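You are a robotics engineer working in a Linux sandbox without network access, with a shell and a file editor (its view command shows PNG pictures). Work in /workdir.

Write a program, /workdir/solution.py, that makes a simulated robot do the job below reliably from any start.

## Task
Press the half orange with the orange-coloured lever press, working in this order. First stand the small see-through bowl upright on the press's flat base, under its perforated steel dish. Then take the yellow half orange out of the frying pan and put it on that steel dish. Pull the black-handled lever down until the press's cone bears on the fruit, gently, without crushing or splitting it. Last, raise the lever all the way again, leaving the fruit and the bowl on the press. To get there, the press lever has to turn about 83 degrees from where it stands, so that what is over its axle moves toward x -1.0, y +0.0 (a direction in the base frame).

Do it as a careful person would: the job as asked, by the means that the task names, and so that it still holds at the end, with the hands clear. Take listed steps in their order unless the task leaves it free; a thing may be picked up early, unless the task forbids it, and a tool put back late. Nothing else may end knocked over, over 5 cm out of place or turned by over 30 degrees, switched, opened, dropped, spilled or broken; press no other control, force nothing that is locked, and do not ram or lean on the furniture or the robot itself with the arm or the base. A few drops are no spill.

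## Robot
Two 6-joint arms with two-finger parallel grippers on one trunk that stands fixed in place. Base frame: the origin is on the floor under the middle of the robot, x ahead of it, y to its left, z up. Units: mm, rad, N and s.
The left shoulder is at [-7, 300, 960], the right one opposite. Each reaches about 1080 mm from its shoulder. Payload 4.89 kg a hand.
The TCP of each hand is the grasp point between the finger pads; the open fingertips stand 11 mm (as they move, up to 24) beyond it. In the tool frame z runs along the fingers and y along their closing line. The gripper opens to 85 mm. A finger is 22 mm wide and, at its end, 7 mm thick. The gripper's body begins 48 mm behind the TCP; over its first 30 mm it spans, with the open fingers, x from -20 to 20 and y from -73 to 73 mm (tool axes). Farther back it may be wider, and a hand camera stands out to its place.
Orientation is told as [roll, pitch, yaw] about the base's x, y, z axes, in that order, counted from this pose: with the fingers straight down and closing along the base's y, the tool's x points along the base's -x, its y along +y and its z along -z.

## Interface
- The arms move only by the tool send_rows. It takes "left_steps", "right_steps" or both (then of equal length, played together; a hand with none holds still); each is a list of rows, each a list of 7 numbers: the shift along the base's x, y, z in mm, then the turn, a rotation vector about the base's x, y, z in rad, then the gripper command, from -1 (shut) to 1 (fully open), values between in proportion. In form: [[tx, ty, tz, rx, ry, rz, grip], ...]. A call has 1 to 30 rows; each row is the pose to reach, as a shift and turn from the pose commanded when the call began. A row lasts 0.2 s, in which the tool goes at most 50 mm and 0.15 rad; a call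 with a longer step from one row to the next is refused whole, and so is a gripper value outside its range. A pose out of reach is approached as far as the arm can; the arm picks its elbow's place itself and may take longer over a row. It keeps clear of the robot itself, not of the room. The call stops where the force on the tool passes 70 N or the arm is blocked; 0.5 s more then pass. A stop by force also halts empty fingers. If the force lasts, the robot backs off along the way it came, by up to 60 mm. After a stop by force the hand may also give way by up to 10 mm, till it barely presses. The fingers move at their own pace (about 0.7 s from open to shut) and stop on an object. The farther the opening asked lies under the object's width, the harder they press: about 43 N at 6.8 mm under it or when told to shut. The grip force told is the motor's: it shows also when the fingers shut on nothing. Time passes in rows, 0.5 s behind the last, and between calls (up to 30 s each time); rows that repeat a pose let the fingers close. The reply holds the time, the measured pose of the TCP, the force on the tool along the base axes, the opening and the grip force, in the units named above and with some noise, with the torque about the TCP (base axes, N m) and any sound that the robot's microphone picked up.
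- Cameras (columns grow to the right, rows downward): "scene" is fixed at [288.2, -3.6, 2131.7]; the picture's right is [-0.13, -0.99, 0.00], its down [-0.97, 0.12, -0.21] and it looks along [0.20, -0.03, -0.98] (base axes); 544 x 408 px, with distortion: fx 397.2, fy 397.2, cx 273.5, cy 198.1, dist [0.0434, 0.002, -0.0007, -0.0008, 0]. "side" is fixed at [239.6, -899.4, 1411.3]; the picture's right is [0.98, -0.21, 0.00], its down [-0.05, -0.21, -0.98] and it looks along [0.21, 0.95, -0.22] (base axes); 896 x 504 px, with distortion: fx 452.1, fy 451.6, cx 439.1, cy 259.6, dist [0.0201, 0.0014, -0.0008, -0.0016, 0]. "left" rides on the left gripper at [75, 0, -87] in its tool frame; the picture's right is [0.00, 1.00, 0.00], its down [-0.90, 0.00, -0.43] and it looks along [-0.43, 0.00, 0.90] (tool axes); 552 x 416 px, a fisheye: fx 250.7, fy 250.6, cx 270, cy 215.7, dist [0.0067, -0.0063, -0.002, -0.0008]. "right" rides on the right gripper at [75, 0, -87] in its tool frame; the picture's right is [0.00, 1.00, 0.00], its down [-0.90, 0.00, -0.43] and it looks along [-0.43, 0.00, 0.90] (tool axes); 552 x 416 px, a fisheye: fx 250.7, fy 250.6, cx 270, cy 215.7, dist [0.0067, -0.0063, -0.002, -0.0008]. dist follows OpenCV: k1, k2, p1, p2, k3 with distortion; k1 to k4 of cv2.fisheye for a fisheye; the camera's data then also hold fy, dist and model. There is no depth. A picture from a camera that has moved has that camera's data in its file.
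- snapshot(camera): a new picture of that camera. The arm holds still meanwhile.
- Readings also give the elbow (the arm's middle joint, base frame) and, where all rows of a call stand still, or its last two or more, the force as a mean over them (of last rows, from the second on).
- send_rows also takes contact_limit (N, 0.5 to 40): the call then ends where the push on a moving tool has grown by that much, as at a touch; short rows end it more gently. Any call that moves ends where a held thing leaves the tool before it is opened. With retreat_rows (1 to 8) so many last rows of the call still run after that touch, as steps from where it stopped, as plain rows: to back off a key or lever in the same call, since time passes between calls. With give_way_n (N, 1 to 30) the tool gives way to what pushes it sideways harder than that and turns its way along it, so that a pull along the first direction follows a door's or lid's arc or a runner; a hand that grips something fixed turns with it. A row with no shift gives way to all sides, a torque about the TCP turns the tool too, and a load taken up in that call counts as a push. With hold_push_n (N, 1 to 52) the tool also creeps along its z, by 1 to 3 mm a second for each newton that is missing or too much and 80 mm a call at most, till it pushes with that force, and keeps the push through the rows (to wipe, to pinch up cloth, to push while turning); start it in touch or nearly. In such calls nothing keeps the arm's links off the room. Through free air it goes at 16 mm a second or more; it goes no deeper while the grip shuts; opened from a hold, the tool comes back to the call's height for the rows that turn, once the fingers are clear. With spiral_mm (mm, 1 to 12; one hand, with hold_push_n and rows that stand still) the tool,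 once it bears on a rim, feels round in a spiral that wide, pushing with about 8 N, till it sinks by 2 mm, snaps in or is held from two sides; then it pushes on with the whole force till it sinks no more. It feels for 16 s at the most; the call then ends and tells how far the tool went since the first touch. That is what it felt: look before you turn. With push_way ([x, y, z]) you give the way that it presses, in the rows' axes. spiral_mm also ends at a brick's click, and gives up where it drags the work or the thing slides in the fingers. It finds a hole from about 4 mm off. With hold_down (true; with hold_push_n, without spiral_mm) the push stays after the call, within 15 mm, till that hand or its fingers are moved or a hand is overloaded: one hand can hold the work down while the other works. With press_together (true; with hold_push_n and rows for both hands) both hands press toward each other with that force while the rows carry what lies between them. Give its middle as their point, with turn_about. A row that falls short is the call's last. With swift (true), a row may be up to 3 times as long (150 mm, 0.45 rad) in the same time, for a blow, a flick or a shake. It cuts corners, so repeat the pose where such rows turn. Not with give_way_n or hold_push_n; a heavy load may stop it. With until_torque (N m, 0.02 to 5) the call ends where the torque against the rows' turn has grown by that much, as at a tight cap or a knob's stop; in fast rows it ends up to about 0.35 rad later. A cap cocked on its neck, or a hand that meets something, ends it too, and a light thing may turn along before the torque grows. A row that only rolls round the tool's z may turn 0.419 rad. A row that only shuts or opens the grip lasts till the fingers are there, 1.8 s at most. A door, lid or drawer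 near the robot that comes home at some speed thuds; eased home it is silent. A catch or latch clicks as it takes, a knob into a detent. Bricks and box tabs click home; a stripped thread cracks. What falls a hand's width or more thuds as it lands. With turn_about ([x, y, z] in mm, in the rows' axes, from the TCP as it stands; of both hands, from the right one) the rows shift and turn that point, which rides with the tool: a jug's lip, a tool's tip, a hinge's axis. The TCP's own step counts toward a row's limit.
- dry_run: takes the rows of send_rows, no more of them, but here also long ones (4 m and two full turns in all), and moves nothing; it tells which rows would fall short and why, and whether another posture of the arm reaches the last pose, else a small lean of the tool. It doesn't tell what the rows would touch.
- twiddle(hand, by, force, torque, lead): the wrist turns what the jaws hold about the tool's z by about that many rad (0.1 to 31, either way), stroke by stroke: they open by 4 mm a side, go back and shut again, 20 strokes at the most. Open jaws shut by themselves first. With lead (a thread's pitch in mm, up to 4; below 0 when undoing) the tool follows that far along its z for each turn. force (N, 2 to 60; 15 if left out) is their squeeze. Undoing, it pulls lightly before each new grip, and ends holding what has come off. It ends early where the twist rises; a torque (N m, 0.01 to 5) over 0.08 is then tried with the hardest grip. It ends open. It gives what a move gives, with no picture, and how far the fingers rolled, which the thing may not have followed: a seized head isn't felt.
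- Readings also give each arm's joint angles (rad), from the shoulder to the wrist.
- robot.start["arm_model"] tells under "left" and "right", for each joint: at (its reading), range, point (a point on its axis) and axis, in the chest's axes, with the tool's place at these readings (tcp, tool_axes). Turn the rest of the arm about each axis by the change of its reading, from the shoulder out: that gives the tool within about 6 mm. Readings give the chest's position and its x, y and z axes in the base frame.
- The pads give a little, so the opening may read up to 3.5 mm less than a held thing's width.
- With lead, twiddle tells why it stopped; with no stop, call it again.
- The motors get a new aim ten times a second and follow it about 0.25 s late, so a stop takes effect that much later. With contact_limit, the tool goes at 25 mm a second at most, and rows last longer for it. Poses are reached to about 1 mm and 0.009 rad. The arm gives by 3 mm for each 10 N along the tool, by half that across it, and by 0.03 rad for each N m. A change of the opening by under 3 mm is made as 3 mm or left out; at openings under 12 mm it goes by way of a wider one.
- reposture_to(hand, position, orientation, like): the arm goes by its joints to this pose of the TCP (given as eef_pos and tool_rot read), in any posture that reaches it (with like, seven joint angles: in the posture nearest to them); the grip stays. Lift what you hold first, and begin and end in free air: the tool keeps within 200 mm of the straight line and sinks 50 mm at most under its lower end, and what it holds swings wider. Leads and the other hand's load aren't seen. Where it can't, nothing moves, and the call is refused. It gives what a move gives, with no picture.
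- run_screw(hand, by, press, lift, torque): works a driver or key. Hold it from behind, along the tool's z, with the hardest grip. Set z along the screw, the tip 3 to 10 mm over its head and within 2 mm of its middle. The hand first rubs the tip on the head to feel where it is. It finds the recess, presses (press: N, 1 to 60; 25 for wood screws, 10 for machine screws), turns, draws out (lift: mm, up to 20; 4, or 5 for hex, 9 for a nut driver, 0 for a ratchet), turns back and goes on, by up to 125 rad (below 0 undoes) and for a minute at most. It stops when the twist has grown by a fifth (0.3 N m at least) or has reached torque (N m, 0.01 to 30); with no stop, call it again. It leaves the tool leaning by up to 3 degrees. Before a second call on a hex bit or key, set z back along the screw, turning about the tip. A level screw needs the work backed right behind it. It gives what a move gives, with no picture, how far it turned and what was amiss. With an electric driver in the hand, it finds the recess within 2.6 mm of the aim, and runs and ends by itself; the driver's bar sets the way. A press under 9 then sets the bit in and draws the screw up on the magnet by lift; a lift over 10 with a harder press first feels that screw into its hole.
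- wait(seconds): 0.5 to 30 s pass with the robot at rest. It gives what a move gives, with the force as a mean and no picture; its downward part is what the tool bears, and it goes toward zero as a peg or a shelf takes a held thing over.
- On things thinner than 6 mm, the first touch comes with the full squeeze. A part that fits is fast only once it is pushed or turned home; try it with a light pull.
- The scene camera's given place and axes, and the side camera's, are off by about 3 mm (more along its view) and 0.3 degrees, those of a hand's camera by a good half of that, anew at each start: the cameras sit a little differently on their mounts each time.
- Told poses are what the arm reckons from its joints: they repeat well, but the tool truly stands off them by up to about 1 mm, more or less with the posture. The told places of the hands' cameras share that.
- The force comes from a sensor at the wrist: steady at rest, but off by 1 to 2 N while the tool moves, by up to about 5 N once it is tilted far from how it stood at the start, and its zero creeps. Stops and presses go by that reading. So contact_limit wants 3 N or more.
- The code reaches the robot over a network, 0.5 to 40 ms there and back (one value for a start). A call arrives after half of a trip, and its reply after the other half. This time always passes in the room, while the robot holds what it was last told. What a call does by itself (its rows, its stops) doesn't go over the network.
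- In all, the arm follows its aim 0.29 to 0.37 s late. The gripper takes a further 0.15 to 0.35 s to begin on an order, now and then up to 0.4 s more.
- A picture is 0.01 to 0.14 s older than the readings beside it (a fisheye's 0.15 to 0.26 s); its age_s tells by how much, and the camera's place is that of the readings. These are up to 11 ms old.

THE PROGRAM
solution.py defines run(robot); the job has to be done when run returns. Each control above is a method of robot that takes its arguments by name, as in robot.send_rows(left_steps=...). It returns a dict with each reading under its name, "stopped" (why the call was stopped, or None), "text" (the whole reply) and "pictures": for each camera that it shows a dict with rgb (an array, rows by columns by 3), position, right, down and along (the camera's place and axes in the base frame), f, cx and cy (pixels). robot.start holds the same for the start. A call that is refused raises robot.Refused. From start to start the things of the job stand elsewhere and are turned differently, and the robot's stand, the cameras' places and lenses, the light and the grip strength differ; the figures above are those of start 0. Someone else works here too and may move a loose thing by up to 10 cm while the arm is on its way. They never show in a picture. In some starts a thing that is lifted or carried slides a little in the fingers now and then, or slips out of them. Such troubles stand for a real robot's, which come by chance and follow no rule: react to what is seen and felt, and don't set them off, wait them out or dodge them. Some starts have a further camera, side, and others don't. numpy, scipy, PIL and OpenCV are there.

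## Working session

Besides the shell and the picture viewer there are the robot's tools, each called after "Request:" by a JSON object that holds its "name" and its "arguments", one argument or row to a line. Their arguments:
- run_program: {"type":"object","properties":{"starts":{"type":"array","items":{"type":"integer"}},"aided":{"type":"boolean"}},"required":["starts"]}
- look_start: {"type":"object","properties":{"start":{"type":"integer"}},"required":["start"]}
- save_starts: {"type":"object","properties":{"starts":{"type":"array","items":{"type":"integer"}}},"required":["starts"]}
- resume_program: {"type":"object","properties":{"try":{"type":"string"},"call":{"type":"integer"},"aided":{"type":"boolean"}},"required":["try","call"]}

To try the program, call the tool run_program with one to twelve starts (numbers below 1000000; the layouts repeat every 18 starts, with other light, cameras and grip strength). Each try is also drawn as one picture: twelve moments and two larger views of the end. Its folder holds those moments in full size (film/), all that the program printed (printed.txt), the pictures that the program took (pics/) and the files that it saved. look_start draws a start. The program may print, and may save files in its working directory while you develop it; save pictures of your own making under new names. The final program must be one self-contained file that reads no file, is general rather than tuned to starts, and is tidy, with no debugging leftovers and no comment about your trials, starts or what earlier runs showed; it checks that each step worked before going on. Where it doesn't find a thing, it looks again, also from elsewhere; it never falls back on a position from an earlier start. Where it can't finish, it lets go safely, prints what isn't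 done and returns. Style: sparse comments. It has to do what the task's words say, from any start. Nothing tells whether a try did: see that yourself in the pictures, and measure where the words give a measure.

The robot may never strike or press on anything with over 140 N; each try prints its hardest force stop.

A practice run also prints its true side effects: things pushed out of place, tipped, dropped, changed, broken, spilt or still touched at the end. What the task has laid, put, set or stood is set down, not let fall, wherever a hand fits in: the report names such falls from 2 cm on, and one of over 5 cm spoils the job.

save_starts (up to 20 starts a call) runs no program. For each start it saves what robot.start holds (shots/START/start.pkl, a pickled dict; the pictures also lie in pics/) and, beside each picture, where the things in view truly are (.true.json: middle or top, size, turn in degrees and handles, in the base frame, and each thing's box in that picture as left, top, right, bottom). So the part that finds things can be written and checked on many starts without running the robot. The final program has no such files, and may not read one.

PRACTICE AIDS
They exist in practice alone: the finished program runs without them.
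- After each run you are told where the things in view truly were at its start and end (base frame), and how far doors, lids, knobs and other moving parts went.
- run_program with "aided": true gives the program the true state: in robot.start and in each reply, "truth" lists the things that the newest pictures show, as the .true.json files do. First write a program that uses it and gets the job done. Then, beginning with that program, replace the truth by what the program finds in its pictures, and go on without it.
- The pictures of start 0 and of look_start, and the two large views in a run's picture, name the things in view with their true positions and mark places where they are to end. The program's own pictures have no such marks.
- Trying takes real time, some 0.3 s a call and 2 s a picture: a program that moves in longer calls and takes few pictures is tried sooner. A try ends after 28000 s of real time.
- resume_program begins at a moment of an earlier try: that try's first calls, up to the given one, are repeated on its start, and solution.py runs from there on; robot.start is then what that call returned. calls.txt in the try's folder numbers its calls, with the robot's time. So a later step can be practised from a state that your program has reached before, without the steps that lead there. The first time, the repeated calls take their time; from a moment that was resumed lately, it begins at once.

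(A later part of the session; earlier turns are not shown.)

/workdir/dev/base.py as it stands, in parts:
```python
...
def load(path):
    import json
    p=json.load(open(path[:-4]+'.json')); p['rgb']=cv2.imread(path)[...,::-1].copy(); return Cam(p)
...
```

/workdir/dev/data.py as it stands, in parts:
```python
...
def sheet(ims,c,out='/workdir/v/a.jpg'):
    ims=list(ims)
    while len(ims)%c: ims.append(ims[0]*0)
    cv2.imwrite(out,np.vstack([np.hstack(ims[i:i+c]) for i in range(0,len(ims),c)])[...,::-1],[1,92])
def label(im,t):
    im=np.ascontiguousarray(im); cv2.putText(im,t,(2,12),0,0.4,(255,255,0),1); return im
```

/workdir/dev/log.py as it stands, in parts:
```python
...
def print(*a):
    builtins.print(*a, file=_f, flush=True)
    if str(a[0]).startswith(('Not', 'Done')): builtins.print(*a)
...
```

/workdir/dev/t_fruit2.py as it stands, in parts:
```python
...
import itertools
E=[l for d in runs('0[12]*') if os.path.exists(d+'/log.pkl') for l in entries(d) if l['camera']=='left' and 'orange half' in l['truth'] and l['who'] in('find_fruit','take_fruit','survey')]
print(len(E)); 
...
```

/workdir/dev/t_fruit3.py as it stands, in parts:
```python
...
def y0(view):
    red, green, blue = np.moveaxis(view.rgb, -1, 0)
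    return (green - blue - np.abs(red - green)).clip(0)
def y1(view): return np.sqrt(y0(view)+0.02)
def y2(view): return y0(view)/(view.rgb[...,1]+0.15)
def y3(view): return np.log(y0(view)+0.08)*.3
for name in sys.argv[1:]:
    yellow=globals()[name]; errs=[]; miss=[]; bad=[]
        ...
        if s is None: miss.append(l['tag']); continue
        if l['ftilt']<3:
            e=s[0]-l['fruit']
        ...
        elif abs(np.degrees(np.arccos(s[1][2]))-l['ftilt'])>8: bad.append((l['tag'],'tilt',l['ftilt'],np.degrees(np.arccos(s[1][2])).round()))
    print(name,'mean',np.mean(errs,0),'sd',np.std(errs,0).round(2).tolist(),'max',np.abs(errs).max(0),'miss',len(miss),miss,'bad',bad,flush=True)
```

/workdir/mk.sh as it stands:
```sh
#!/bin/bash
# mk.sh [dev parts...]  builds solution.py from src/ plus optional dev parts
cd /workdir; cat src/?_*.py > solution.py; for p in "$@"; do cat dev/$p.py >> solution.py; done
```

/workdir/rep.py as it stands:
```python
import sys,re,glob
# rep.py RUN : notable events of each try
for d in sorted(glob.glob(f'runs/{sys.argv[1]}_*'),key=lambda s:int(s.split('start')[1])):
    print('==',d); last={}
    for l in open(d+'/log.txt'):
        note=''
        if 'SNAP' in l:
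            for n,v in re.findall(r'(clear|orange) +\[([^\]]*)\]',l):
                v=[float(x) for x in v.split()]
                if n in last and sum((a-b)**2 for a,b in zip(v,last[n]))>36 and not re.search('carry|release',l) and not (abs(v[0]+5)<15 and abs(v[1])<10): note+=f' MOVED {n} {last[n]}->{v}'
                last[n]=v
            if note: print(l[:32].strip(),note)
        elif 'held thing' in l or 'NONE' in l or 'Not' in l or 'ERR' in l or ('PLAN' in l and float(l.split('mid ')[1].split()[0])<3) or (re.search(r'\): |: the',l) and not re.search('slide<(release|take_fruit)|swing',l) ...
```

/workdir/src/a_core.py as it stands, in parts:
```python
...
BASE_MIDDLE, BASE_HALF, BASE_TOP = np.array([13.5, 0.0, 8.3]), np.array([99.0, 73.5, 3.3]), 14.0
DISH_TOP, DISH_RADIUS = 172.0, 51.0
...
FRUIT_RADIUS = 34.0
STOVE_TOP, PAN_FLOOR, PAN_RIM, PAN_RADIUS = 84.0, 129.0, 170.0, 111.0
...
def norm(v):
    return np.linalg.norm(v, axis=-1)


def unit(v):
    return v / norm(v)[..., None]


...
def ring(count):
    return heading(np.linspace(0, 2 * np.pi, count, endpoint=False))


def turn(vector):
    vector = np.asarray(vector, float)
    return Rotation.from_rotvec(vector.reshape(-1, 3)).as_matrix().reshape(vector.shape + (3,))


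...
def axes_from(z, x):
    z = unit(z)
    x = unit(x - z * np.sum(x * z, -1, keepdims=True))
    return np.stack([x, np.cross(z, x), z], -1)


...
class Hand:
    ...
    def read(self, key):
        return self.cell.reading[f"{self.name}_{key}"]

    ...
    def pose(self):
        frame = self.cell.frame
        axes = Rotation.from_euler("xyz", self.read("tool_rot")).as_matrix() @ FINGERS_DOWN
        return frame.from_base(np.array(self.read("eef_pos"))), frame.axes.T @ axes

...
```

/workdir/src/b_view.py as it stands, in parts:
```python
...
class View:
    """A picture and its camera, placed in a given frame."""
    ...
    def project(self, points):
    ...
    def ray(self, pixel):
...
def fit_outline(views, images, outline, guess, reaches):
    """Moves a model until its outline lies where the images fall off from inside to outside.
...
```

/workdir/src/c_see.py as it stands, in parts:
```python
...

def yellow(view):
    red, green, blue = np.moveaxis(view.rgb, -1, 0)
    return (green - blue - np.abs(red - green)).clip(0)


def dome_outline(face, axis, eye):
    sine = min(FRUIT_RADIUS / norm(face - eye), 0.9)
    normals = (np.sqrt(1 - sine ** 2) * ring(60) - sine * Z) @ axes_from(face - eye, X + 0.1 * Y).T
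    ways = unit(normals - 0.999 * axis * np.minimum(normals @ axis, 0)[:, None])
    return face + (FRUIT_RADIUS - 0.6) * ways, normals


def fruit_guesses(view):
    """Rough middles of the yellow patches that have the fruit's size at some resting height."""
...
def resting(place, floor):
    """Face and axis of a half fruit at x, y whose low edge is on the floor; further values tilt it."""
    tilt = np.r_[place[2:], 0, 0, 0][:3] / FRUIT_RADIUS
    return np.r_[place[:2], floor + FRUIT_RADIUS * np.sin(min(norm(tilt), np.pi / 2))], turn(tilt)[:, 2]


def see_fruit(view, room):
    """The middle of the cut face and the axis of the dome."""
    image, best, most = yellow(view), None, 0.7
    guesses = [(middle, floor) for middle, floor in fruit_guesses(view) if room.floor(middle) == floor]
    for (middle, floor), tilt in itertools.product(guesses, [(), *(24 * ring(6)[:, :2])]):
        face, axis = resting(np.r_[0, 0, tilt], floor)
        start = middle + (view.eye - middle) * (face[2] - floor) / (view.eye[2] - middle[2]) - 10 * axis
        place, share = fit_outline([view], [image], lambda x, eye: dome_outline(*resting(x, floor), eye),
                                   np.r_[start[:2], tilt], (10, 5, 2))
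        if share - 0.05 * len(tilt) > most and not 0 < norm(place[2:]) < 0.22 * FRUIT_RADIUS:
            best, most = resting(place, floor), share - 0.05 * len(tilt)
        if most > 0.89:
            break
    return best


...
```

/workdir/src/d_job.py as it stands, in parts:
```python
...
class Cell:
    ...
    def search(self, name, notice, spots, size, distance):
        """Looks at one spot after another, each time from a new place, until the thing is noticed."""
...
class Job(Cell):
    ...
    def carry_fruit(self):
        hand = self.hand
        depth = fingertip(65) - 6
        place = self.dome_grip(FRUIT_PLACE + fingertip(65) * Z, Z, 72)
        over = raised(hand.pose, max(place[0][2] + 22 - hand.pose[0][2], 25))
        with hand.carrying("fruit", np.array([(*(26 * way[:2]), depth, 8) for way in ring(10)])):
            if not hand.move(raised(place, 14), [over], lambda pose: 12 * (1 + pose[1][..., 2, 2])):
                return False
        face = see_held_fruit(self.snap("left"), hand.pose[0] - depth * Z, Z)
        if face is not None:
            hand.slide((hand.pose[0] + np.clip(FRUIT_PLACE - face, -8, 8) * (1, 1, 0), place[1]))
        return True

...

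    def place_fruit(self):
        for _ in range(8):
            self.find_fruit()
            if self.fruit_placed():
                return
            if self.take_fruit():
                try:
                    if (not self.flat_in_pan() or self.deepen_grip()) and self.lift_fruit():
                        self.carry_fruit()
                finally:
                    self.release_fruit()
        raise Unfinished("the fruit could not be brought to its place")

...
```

```bash
cd /workdir && cat > dev/t_fruit4.py <<'EOF'
exec(open('/workdir/dev/data.py').read())
E={l['tag']:l for l in pickle.load(open('/workdir/v/fruit_set.pkl','rb'))}
ims=[]
for t in sys.argv[1:]:
    l=E[t]; v=View(l['picture'],l['true_frame']); im=yellow(v); fl=l['fruit'][2].round(); fl=PAN_FLOOR if fl<150 else DISH_TOP
    pl,sh=fit_outline([v],[im],lambda x,eye:dome_outline(*resting(x,fl),eye),l['fruit'][:2],(10,5,2))
    P=v.project(dome_outline(*resting(pl,fl),v.eye)[0]); c=P.mean(0).astype(int)
    print(t,pl-l['fruit'][:2],round(sh,2),[(m.round(),f) for m,f in fruit_guesses(v)])
    for src in (v.rgb**.7,np.dstack([im/im.max()]*3)**.7):
        a=cv2.resize(cv2.getRectSubPix(np.uint8(src*255),(150,150),tuple(map(float,c))),None,fx=2,fy=2,interpolation=cv2.INTER_CUBIC)
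        for p in P: cv2.circle(a,tuple(np.int32((p-c+75)*2)),1,(255,0,0),-1)
        ims.append(label(a,t))
sheet(ims,4)
EOF
python dev/t_fruit4.py 022_24:6 022_24:18 023_13:22 023_12:27 012_11:10 022_26:6
```

```text
022_24:6 [1.  1.3] 0.55 [(array([107., 276., 141.]), 129.0), (array([130., 276.,  96.]), 84.0)]
022_24:18 [1.4 1.3] 0.68 [(array([107., 276., 141.]), 129.0), (array([131., 276.,  96.]), 84.0)]
023_13:22 [-0.4 -0.7] 0.62 [(array([141., 240., 141.]), 129.0), (array([121., 262.,  96.]), 84.0)]
023_12:27 [-0.8  0.6] 0.62 [(array([152., 241., 141.]), 129.0), (array([134., 261.,  96.]), 84.0)]
012_11:10 [-1.9 -1.3] 0.67 [(array([104., 274., 141.]), 129.0), (array([127., 274.,  96.]), 84.0)]
022_26:6 [-0.2  1.2] 1.0 [(array([104., 276., 141.]), 129.0), (array([127., 277.,  96.]), 84.0)]
```

View /workdir/v/a.jpg

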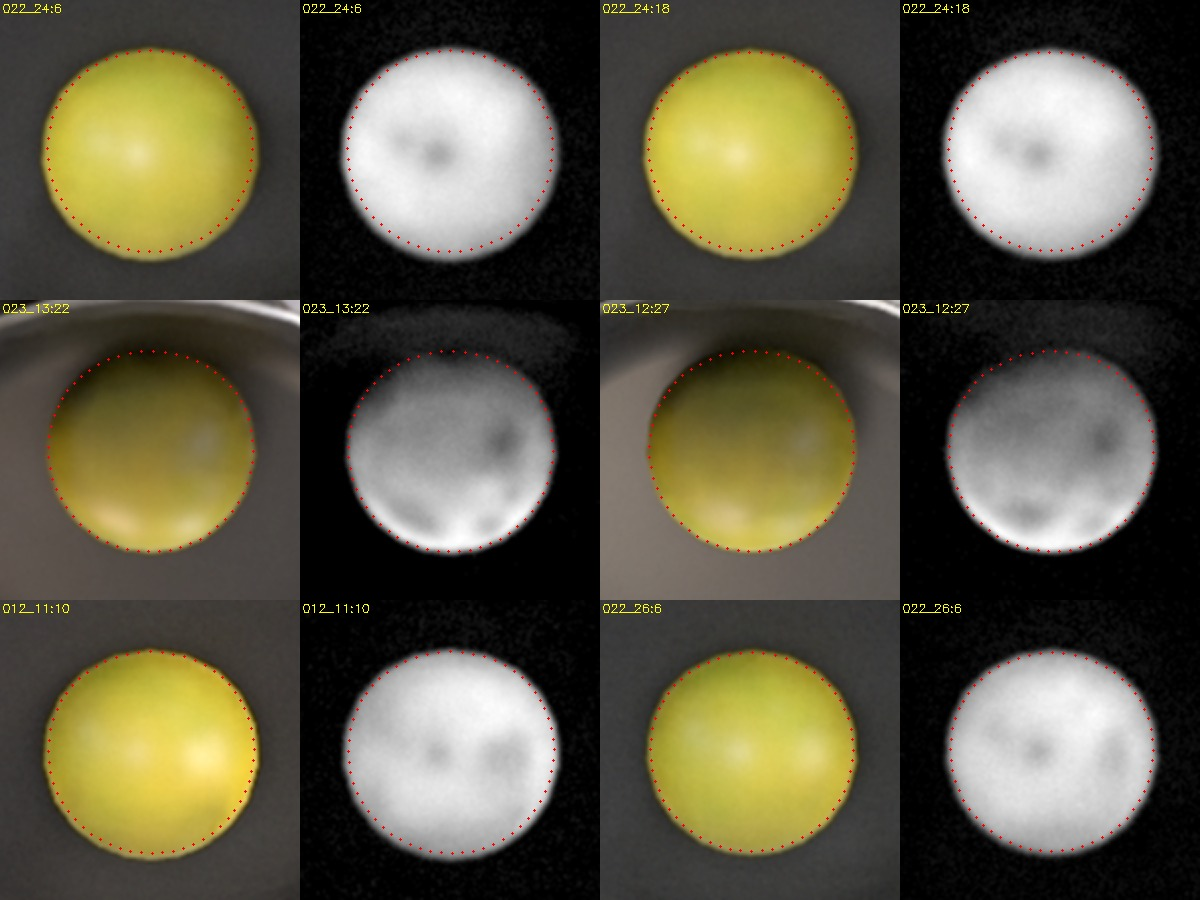

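```bash
cd /workdir && python - <<'EOF'
import pickle
E=pickle.load(open('/workdir/v/fruit_set.pkl','rb'))
print({tuple(l['truth']['orange half'].get('size',())) for l in E if l['ftilt']<1}, E[0]['truth']['orange half'].keys())
s=open('src/c_see.py').read()
def rep(a,b):
    global s
    assert s.count(a)==1,(s.count(a),a)
    s=s.replace(a,b)
rep('''def dome_outline(face, axis, eye):''','''def dome_outline(face, axis, eye, swell=0.0):''')
rep('''    return face + (FRUIT_RADIUS - 0.6) * ways, normals''','''    return face + (FRUIT_RADIUS - 0.4 + 1.2 * np.sin(swell)) * ways, normals''')
rep('''        place, share = fit_outline([view], [image], lambda x, eye: dome_outline(*resting(x, floor), eye),
                                   np.r_[start[:2], tilt], (10, 5, 2))
''','''        (_, *place), share = fit_outline([view], [image], lambda x, eye: dome_outline(*resting(x[1:], floor), eye, x[0]),
                                         np.r_[0, start[:2], tilt], (10, 5, 2))
''')
rep("image, best, most = yellow(view), None, 0.7","image, best, most = yellow(view), None, LEAST")
rep("def yellow(view):","LEAST = 0.55\ndef yellow(view):")
open('src/c_see.py','w').write(s)
s=open('dev/t_fruit3.py').read()
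rep("'miss',len(miss),miss,'bad',bad,","'miss',len(miss),[m for m in miss if not m.endswith(':1')][:20],'bad',len(bad),bad[:12],")
rep("def y1(view): return np.sqrt(y0(view)+0.02)","def y1(view): return np.sqrt(y0(view)+0.1)")
open('dev/t_fruit3.py','w').write(s)
EOF
python dev/t_fruit3.py y0 & python dev/t_fruit3.py y1; wait
```

```text
y0 mean [-0.7  0.1] sd [1.11, 1.16] max [4.4 4.1] miss 41 ['010_0:1', '011_1:1', '011_2:1', '011_3:1', '011_4:1', '011_5:1', '011_6:1', '012_7:1', '012_8:1', '012_9:1', '012_10:1', '012_11:1', '012_11:10', '012_12:1', '012_13:1', '012_14:1', '012_15:1', '012_16:1', '012_17:1', '012_21:1', '013_8:1', '014_8:1', '015_8:1', '016_8:1', '022_24:6', '022_24:8', '022_24:10', '022_24:12', '022_24:14', '022_24:16', '022_24:18', '023_12:27', '023_12:30', '023_12:33', '023_12:36', '023_13:19', '023_13:22', '023_13:25', '023_13:28', '023_13:31', '023_13:34'] bad []
y1 mean [-0.9  0.1] sd [1.1, 1.16] max [4.6 4.1] miss 34 ['010_0:1', '011_1:1', '011_2:1', '011_2:10', '011_3:1', '011_4:1', '011_5:1', '011_6:1', '012_7:1', '012_8:1', '012_9:1', '012_10:1', '012_11:1', '012_11:10', '012_12:1', '012_13:1', '012_14:1', '012_15:1', '012_16:1', '012_17:1', '012_21:1', '013_8:1', '014_8:1', '015_8:1', '016_8:1', '022_24:10', '022_24:18', '023_12:33', '023_12:36', '023_13:19', '023_13:25', '023_13:28', '023_13:31', '023_13:34'] bad [('011_2:9', array([ 0.8, -2.5,  7.6])), ('012_8:15', 'tilt', 40, np.float64(48.0)), ('012_11:9', array([ 0.7, -1.4,  9.9])), ('019_13:15', 'tilt', 32, np.float64(46.0)), ('022_22:5', array([-1.2, -2.7,  8.1])), ('022_23:5', array([-1.1, -1.3,  8.2])), ('022_24:5', array([-0.1, -0.4, 12. ])), ('022_24:6', array([-1.2,  1.4,  7.5])), ('022_24:7', array([-1.2,  0.8, 12.2])), ('022_24:8', array([-1. ,  1.3,  7.9])), ('022_24:9', array([-0.9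,  1. , 11. ])), ('022_24:11', array([-1. ,  1. , 12.1])), ('022_24:12', array([-1.8,  1.4,  8. ])), ('022_24:13', array([-1. ,  1.3, 11.4])), ('022_24:14', array([-1.1,  1.2,  7.6])), ('022_24:15', array([-0.8,  1.3, 11.8])), ('022_24:16', array([-1.1,  1.3,  7.9])), ('022_24:17', array([-1.3,  1.2, 11.2]))]Traceback (most recent call last):
  File "<stdin>", line 2, in <module>
AttributeError: Can't get attribute 'Frame' on <module '__main__' from '<stdin>'>
```

```bash
cd /workdir && python - <<'EOF'
s=open('src/c_see.py').read()
def rep(a,b):
    global s
    assert s.count(a)==1,(s.count(a),a)
    s=s.replace(a,b)
rep('''def dome_outline(face, axis, eye):''','''def dome_outline(face, axis, eye, swell=0.0):''')
rep('''    return face + (FRUIT_RADIUS - 0.6) * ways, normals''','''    return face + (FRUIT_RADIUS - 0.4 + 1.2 * np.sin(swell)) * ways, normals''')
rep('''        place, share = fit_outline([view], [image], lambda x, eye: dome_outline(*resting(x, floor), eye),
                                   np.r_[start[:2], tilt], (10, 5, 2))
''','''        (_, *place), share = fit_outline([view], [image], lambda x, eye: dome_outline(*resting(x[1:], floor), eye, x[0]),
                                         np.r_[0, start[:2], tilt], (10, 5, 2))
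''')
rep("image, best, most = yellow(view), None, 0.7","image, best, most = yellow(view), None, LEAST")
rep("def yellow(view):","LEAST = 0.55\ndef yellow(view):")
open('src/c_see.py','w').write(s)
s=open('dev/t_fruit3.py').read()
rep("'miss',len(miss),miss,'bad',bad,","'miss',len(miss),[m for m in miss if not m.endswith(':1')][:14],'bad',len(bad),bad[:8],")
rep("def y1(view): return np.sqrt(y0(view)+0.02)","def y1(view): return np.sqrt(y0(view)+0.1)")
rep("for name in sys.argv[1:]:","print({tuple(l['truth']['orange half'].get('size',())) for l in E if l['ftilt']<1})\nfor name in sys.argv[1:]:")
open('dev/t_fruit3.py','w').write(s)
EOF
python dev/t_fruit3.py y0 & python dev/t_fruit3.py y1; wait
```

```text
{(68.0, 68.0, 33.0)}
y0 mean [-0.6  0.2] sd [1.2, 1.15] max [4.5 4.1] miss 28 ['023_13:19', '023_13:25', '023_13:28', '023_13:31', '023_13:34'] bad 2 [('012_8:15', 'tilt', 40, np.float64(18.0)), ('019_13:15', 'tilt', 32, np.float64(17.0))]
{(68.0, 68.0, 33.0)}
y1 mean [-0.6  0.2] sd [1.19, 1.16] max [4.9 4.1] miss 28 ['023_13:19', '023_13:25', '023_13:28', '023_13:31', '023_13:34'] bad 4 [('012_8:15', 'tilt', 40, np.float64(20.0)), ('012_13:14', array([-17.1,   8.1,  24.6])), ('012_16:14', array([-18. ,   6.9,  24.7])), ('022_7:8', array([-15.8,   7. ,  21.8]))]
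```

```bash
cd /workdir && python dev/t_fruit4.py 023_13:19 023_13:25 023_13:31 012_13:14 012_8:15 019_13:15
```

```text
023_13:19 [ 0.1 -1.2] 0.63 [(array([120., 261.,  96.]), 84.0)]
023_13:25 [ 0.3 -1.1] 0.63 [(array([121., 261.,  96.]), 84.0)]
023_13:31 [-0.1 -1. ] 0.63 [(array([124., 259.,  96.]), 84.0), (array([ 93., 291.,  26.]), 14.0)]
012_13:14 [-0.2  1.1] 0.95 [(array([ 12.,  -7., 141.]), 129.0), (array([ -8.,   4., 184.]), 172.0), (array([ 32., -18.,  96.]), 84.0)]
012_8:15 [ -6.  -12.9] 0.48 [(array([ 66., 198., 141.]), 129.0), (array([ 70., 210., 184.]), 172.0), (array([ 61., 185.,  96.]), 84.0)]
019_13:15 [11.5  0.9] 0.5 [(array([207., 279., 141.]), 129.0), (array([187., 279., 184.]), 172.0), (array([227., 278.,  96.]), 84.0)]
```

View /workdir/v/a.jpg

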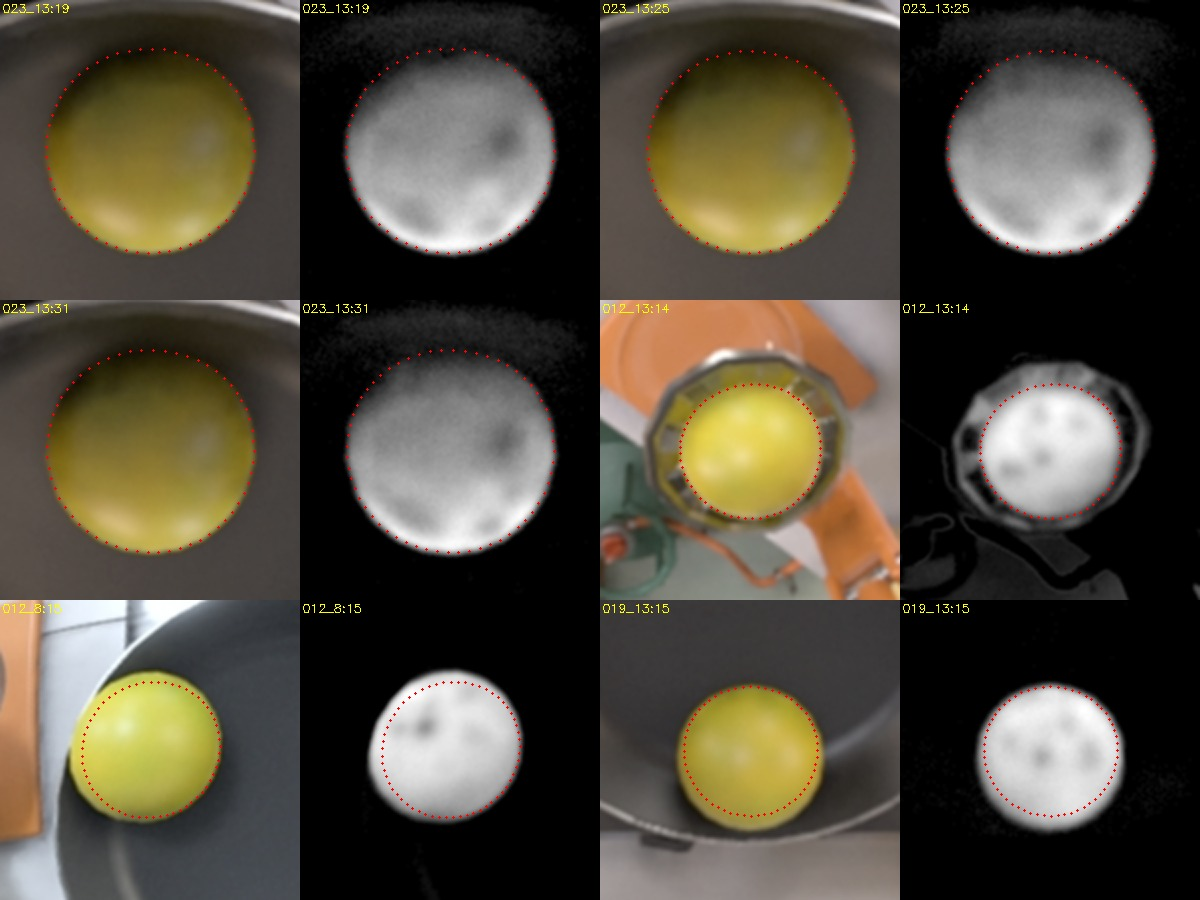

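```bash
cd /workdir && python - <<'EOF'
s=open('src/c_see.py').read()
i=s.index("LEAST = 0.55")
s=s[:i]+'''def yellow(view):
    red, green, blue = np.moveaxis(view.rgb, -1, 0)
    return (green - blue - np.abs(red - green)).clip(0)


def dome_outline(eye, face, axis, swell=0.0):
    sine = min(FRUIT_RADIUS / norm(face - eye), 0.9)
    normals = (np.sqrt(1 - sine ** 2) * ring(60) - sine * Z) @ axes_from(face - eye, X + 0.1 * Y).T
    ways = unit(normals - 0.999 * axis * np.minimum(normals @ axis, 0)[:, None])
    return face + (FRUIT_RADIUS - 0.4 + swell) * ways, normals


def fruit_guesses(view, room):
    """Rough middles of the yellow patches that have the fruit's size at some resting height."""
    tinted, green = view.tinted((46, 72), 0.45, 0.1) > 0, view.rgb[..., 1]
    for dimmest in (0.5, 0.25):
        mask = tinted & (green > dimmest * np.percentile(np.r_[0, green[tinted]], 90))
        mask = cv2.morphologyEx(np.uint8(mask), cv2.MORPH_OPEN, np.ones((3, 3)))
        contours, _ = cv2.findContours(mask, cv2.RETR_EXTERNAL, cv2.CHAIN_APPROX_NONE)
        for contour in sorted(contours, key=cv2.contourArea, reverse=True)[:3]:
            rays = view.ray(contour[:, 0])
            way = unit(rays.mean(0))
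            for floor in (PAN_FLOOR, DISH_TOP, STOVE_TOP, BASE_TOP, 0):
                distance = (floor + 12 - view.eye[2]) / way[2]
                middle = view.eye + distance * way
                if 25 < distance * np.percentile(norm(rays - way), 75) < 44 and room.floor(middle) == floor:
                    yield middle, floor


def lying(place, floor):
    """A half fruit on its cut face at x, y; a third value allows for blur at its edge."""
    return np.r_[place[:2], floor], Z, 1.2 * np.sin(place[2])


def leaning(place, floor):
    """A half fruit at x, y with its low edge on the floor, tilted by two more values."""
    tilt = np.r_[place[2:], 0] / FRUIT_RADIUS
    return np.r_[place[:2], floor + FRUIT_RADIUS * np.sin(min(norm(tilt), np.pi / 2))], turn(tilt)[:, 2]


def see_fruit(view, room):
    """The middle of the cut face and the axis of the dome."""
    image, best, most = yellow(view), None, 0.55
    models = [(lying, [0], 0.0)] + [(leaning, 24 * way[:2], 0.12) for way in ring(6)]
    for (model, extra, doubt), (middle, floor) in itertools.product(models, fruit_guesses(view, room)):
        face, axis = model(np.r_[0, 0, extra], floor)[:2]
        start = middle + (view.eye - middle) * (face[2] - floor) / (view.eye[2] - middle[2]) - 10 * axis
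        place, share = fit_outline([view], [image], lambda x, eye: dome_outline(eye, *model(x, floor)),
                                   np.r_[start[:2], extra], (10, 5, 2))
        face, axis = model(place, floor)[:2]
        if share - doubt > most and (model is lying or axis[2] < 0.975):
            best, most = (face, axis), share - doubt
        if most > 0.87:
            break
    return best


def see_held_fruit(view, face):
    face, share = fit_outline([view], [yellow(view)], lambda x, eye: dome_outline(eye, x, Z), face, (12, 6, 2))
    return face if share > 0.45 else None
'''
open('src/c_see.py','w').write(s)
s=open('src/d_job.py').read()
s=s.replace("hand.pose[0] - depth * Z, Z)","hand.pose[0] - depth * Z)")
open('src/d_job.py','w').write(s)
s=open('dev/t_fruit3.py').read()
s=s.replace("print({tuple(l['truth']['orange half'].get('size',())) for l in E if l['ftilt']<1})\n","")
s=s.replace("        if l['ftilt']<3:","        if l['ftilt']>=3: print(l['tag'],l['ftilt'],np.degrees(np.arccos(s[1][2])).round())\n        if l['ftilt']<3:")
open('dev/t_fruit3.py','w').write(s)
EOF
time python dev/t_fruit3.py y0
```

```text
012_8:15 40 42.0
012_8:16 40 39.0
012_8:20 53 48.0
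012_8:21 53 53.0
012_8:22 53 54.0
012_8:23 53 53.0
012_8:24 51 48.0
012_8:25 51 51.0
012_8:26 51 47.0
012_8:27 51 51.0
012_8:28 50 46.0
012_8:29 50 50.0
019_13:15 32 31.0
019_13:16 32 29.0
y0 mean [-0.6  0.1] sd [1.19, 1.15] max [4.5 4.1] miss 23 [] bad 0 []
real	0m20.378s
user	0m18.034s
sys	0m1.207s
```

```bash
cd /workdir && sed -i 's/    def place_fruit(self):\n        for _ in range(8)/XX/' src/d_job.py && python - <<'EOF'
s=open('src/d_job.py').read()
s=s.replace("""    def place_fruit(self):
        for _ in range(8):""","""    def place_fruit(self):
        for _ in range(10):""")
open('src/d_job.py','w').write(s)
open('rep.py','w').write('''import sys,re,glob
# rep.py RUN : notable events of each try
for d in sorted(glob.glob(f'runs/{sys.argv[1]}_*'),key=lambda s:int(s.split('start')[1])):
    txt=open(d+'/log.txt').read(); last={}; who=''
    n=lambda p:len(re.findall(p,txt))
    print('==',d[5:],'bowl looks',n('left find_bowl'),'reach',n('left reach_bowl'),'| fruit looks',n('left find_fruit'),'take',n('left take_fruit'),'pinch',n('grip<pinch'),'| lever',n('slide<take_lever'),n(' swing<lower'),'|',*re.findall(r'HELD (.*)',txt),'z',*re.findall(r'dish in it .* ([\\d.]+) *\\]',txt)[:1])
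    for l in txt.splitlines():
        note=''
        if 'SNAP' in l:
            who=l[:32].strip()
            for k,v,t in re.findall(r'(clear|orange) +\\[([^\\]]*)\\] t(\\d+)',l):
                v=[float(x) for x in v.split()]
                if k in last and 'survey' not in last[k][1] and sum((a-b)**2 for a,b in zip(v,last[k][0]))>36 and not re.search('carry|release',l) and not (abs(v[0]+5)<15 and abs(v[1])<10): note+=f' MOVED {k} {last[k][0]}->{v} t{t}'
                last[k]=v,who
            if note: print('  ',who,note)
        elif 'SEE' in l:
            if 'None' in l and 'pan' not in l: print('  ',who,l)
        elif 'held thing' in l or 'NONE' in l or 'Not' in l or ('PLAN' in l and float(l.split('mid ')[1].split()[0])<0) or (re.search(r'\\): |: the',l) and not re.search('slide<(release|take_fruit)|swing',l)): print('  ',l[:130].rstrip())
''')
EOF
python rep.py 022; ./mk.sh log
```

```text
== 022_start6 bowl looks 3 reach 1 | fruit looks 3 take 1 pinch 2 | lever 1 10 | [-4.7  0.6 -3. ] 2 z 167.3
== 022_start7 bowl looks 3 reach 1 | fruit looks 3 take 1 pinch 2 | lever 1 7 | [-5.5 -0.3 -5.8] 1 z 172.3
== 022_start12 bowl looks 3 reach 1 | fruit looks 3 take 1 pinch 2 | lever 1 7 | [-5.   0.5 -4.3] 6 z 171.
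== 022_start21 bowl looks 3 reach 1 | fruit looks 4 take 2 pinch 9 | lever 1 7 | [-6.2  0.5 -4.7] 1 z 174.2
   SNAP 7 left find_fruit clear  MOVED orange [110.3, 274.5, 147.2]->[164.3, 276.5, 147.2] t0
== 022_start22 bowl looks 3 reach 1 | fruit looks 3 take 1 pinch 2 | lever 1 6 | [-5.8 -0.1 -5.2] 2 z 171.2
== 022_start23 bowl looks 3 reach 1 | fruit looks 3 take 1 pinch 2 | lever 1 10 | [-4.   0.1 -4.8] 2 z 172.
== 022_start24 bowl looks 3 reach 1 | fruit looks 9 take 7 pinch 2 | lever 1 7 | [-3.4 -0.9 -4.8] 7 z 171.6
   SNAP 6 left take_fruit clear   SEE fruit None 0.1s
   SNAP 8 left take_fruit clear   SEE fruit None 0.1s
   SNAP 10 left take_fruit clear   SEE fruit None 0.1s
   SNAP 12 left take_fruit clear   SEE fruit None 0.1s
   SNAP 14 left take_fruit clear   SEE fruit None 0.2s
   SNAP 16 left take_fruit clear   SEE fruit None 0.2s
== 022_start25 bowl looks 4 reach 2 | fruit looks 3 take 1 pinch 2 | lever 1 5 | [-5.   0.4 -6.3] 3 z 170.1
   SNAP 3 left reach_bowl clear  MOVED clear [231.8, 107.2, 21.1]->[261.8, 106.1, 21.1] t0
== 022_start26 bowl looks 3 reach 1 | fruit looks 4 take 1 pinch 2 | lever 2 25 | [-4.7  0.  -6.3] 2 z 171.2
== 022_start27 bowl looks 3 reach 1 | fruit looks 3 take 1 pinch 6 | lever 1 7 | [-5.2  1.4 -3. ] 3 z 171.1
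== 022_start28 bowl looks 3 reach 1 | fruit looks 3 take 1 pinch 2 | lever 1 9 | [-5.6 -1.  -4.3] 1 z 170.7
== 022_start29 bowl looks 3 reach 1 | fruit looks 4 take 2 pinch 7 | lever 1 9 | [-3.6  1.7 -4.6] 5 z 172.1
    90 l deepen_grip<place_fruit 26 [154.3 274.  163. ] w 61.7 0.7 F [-0.3 -2.6  0.2] ): the held thing left the tool; the comma
   SNAP 7 left find_fruit clear  MOVED orange [108.7, 275.2, 145.1]->[155.7, 274.3, 145.1] t0
```

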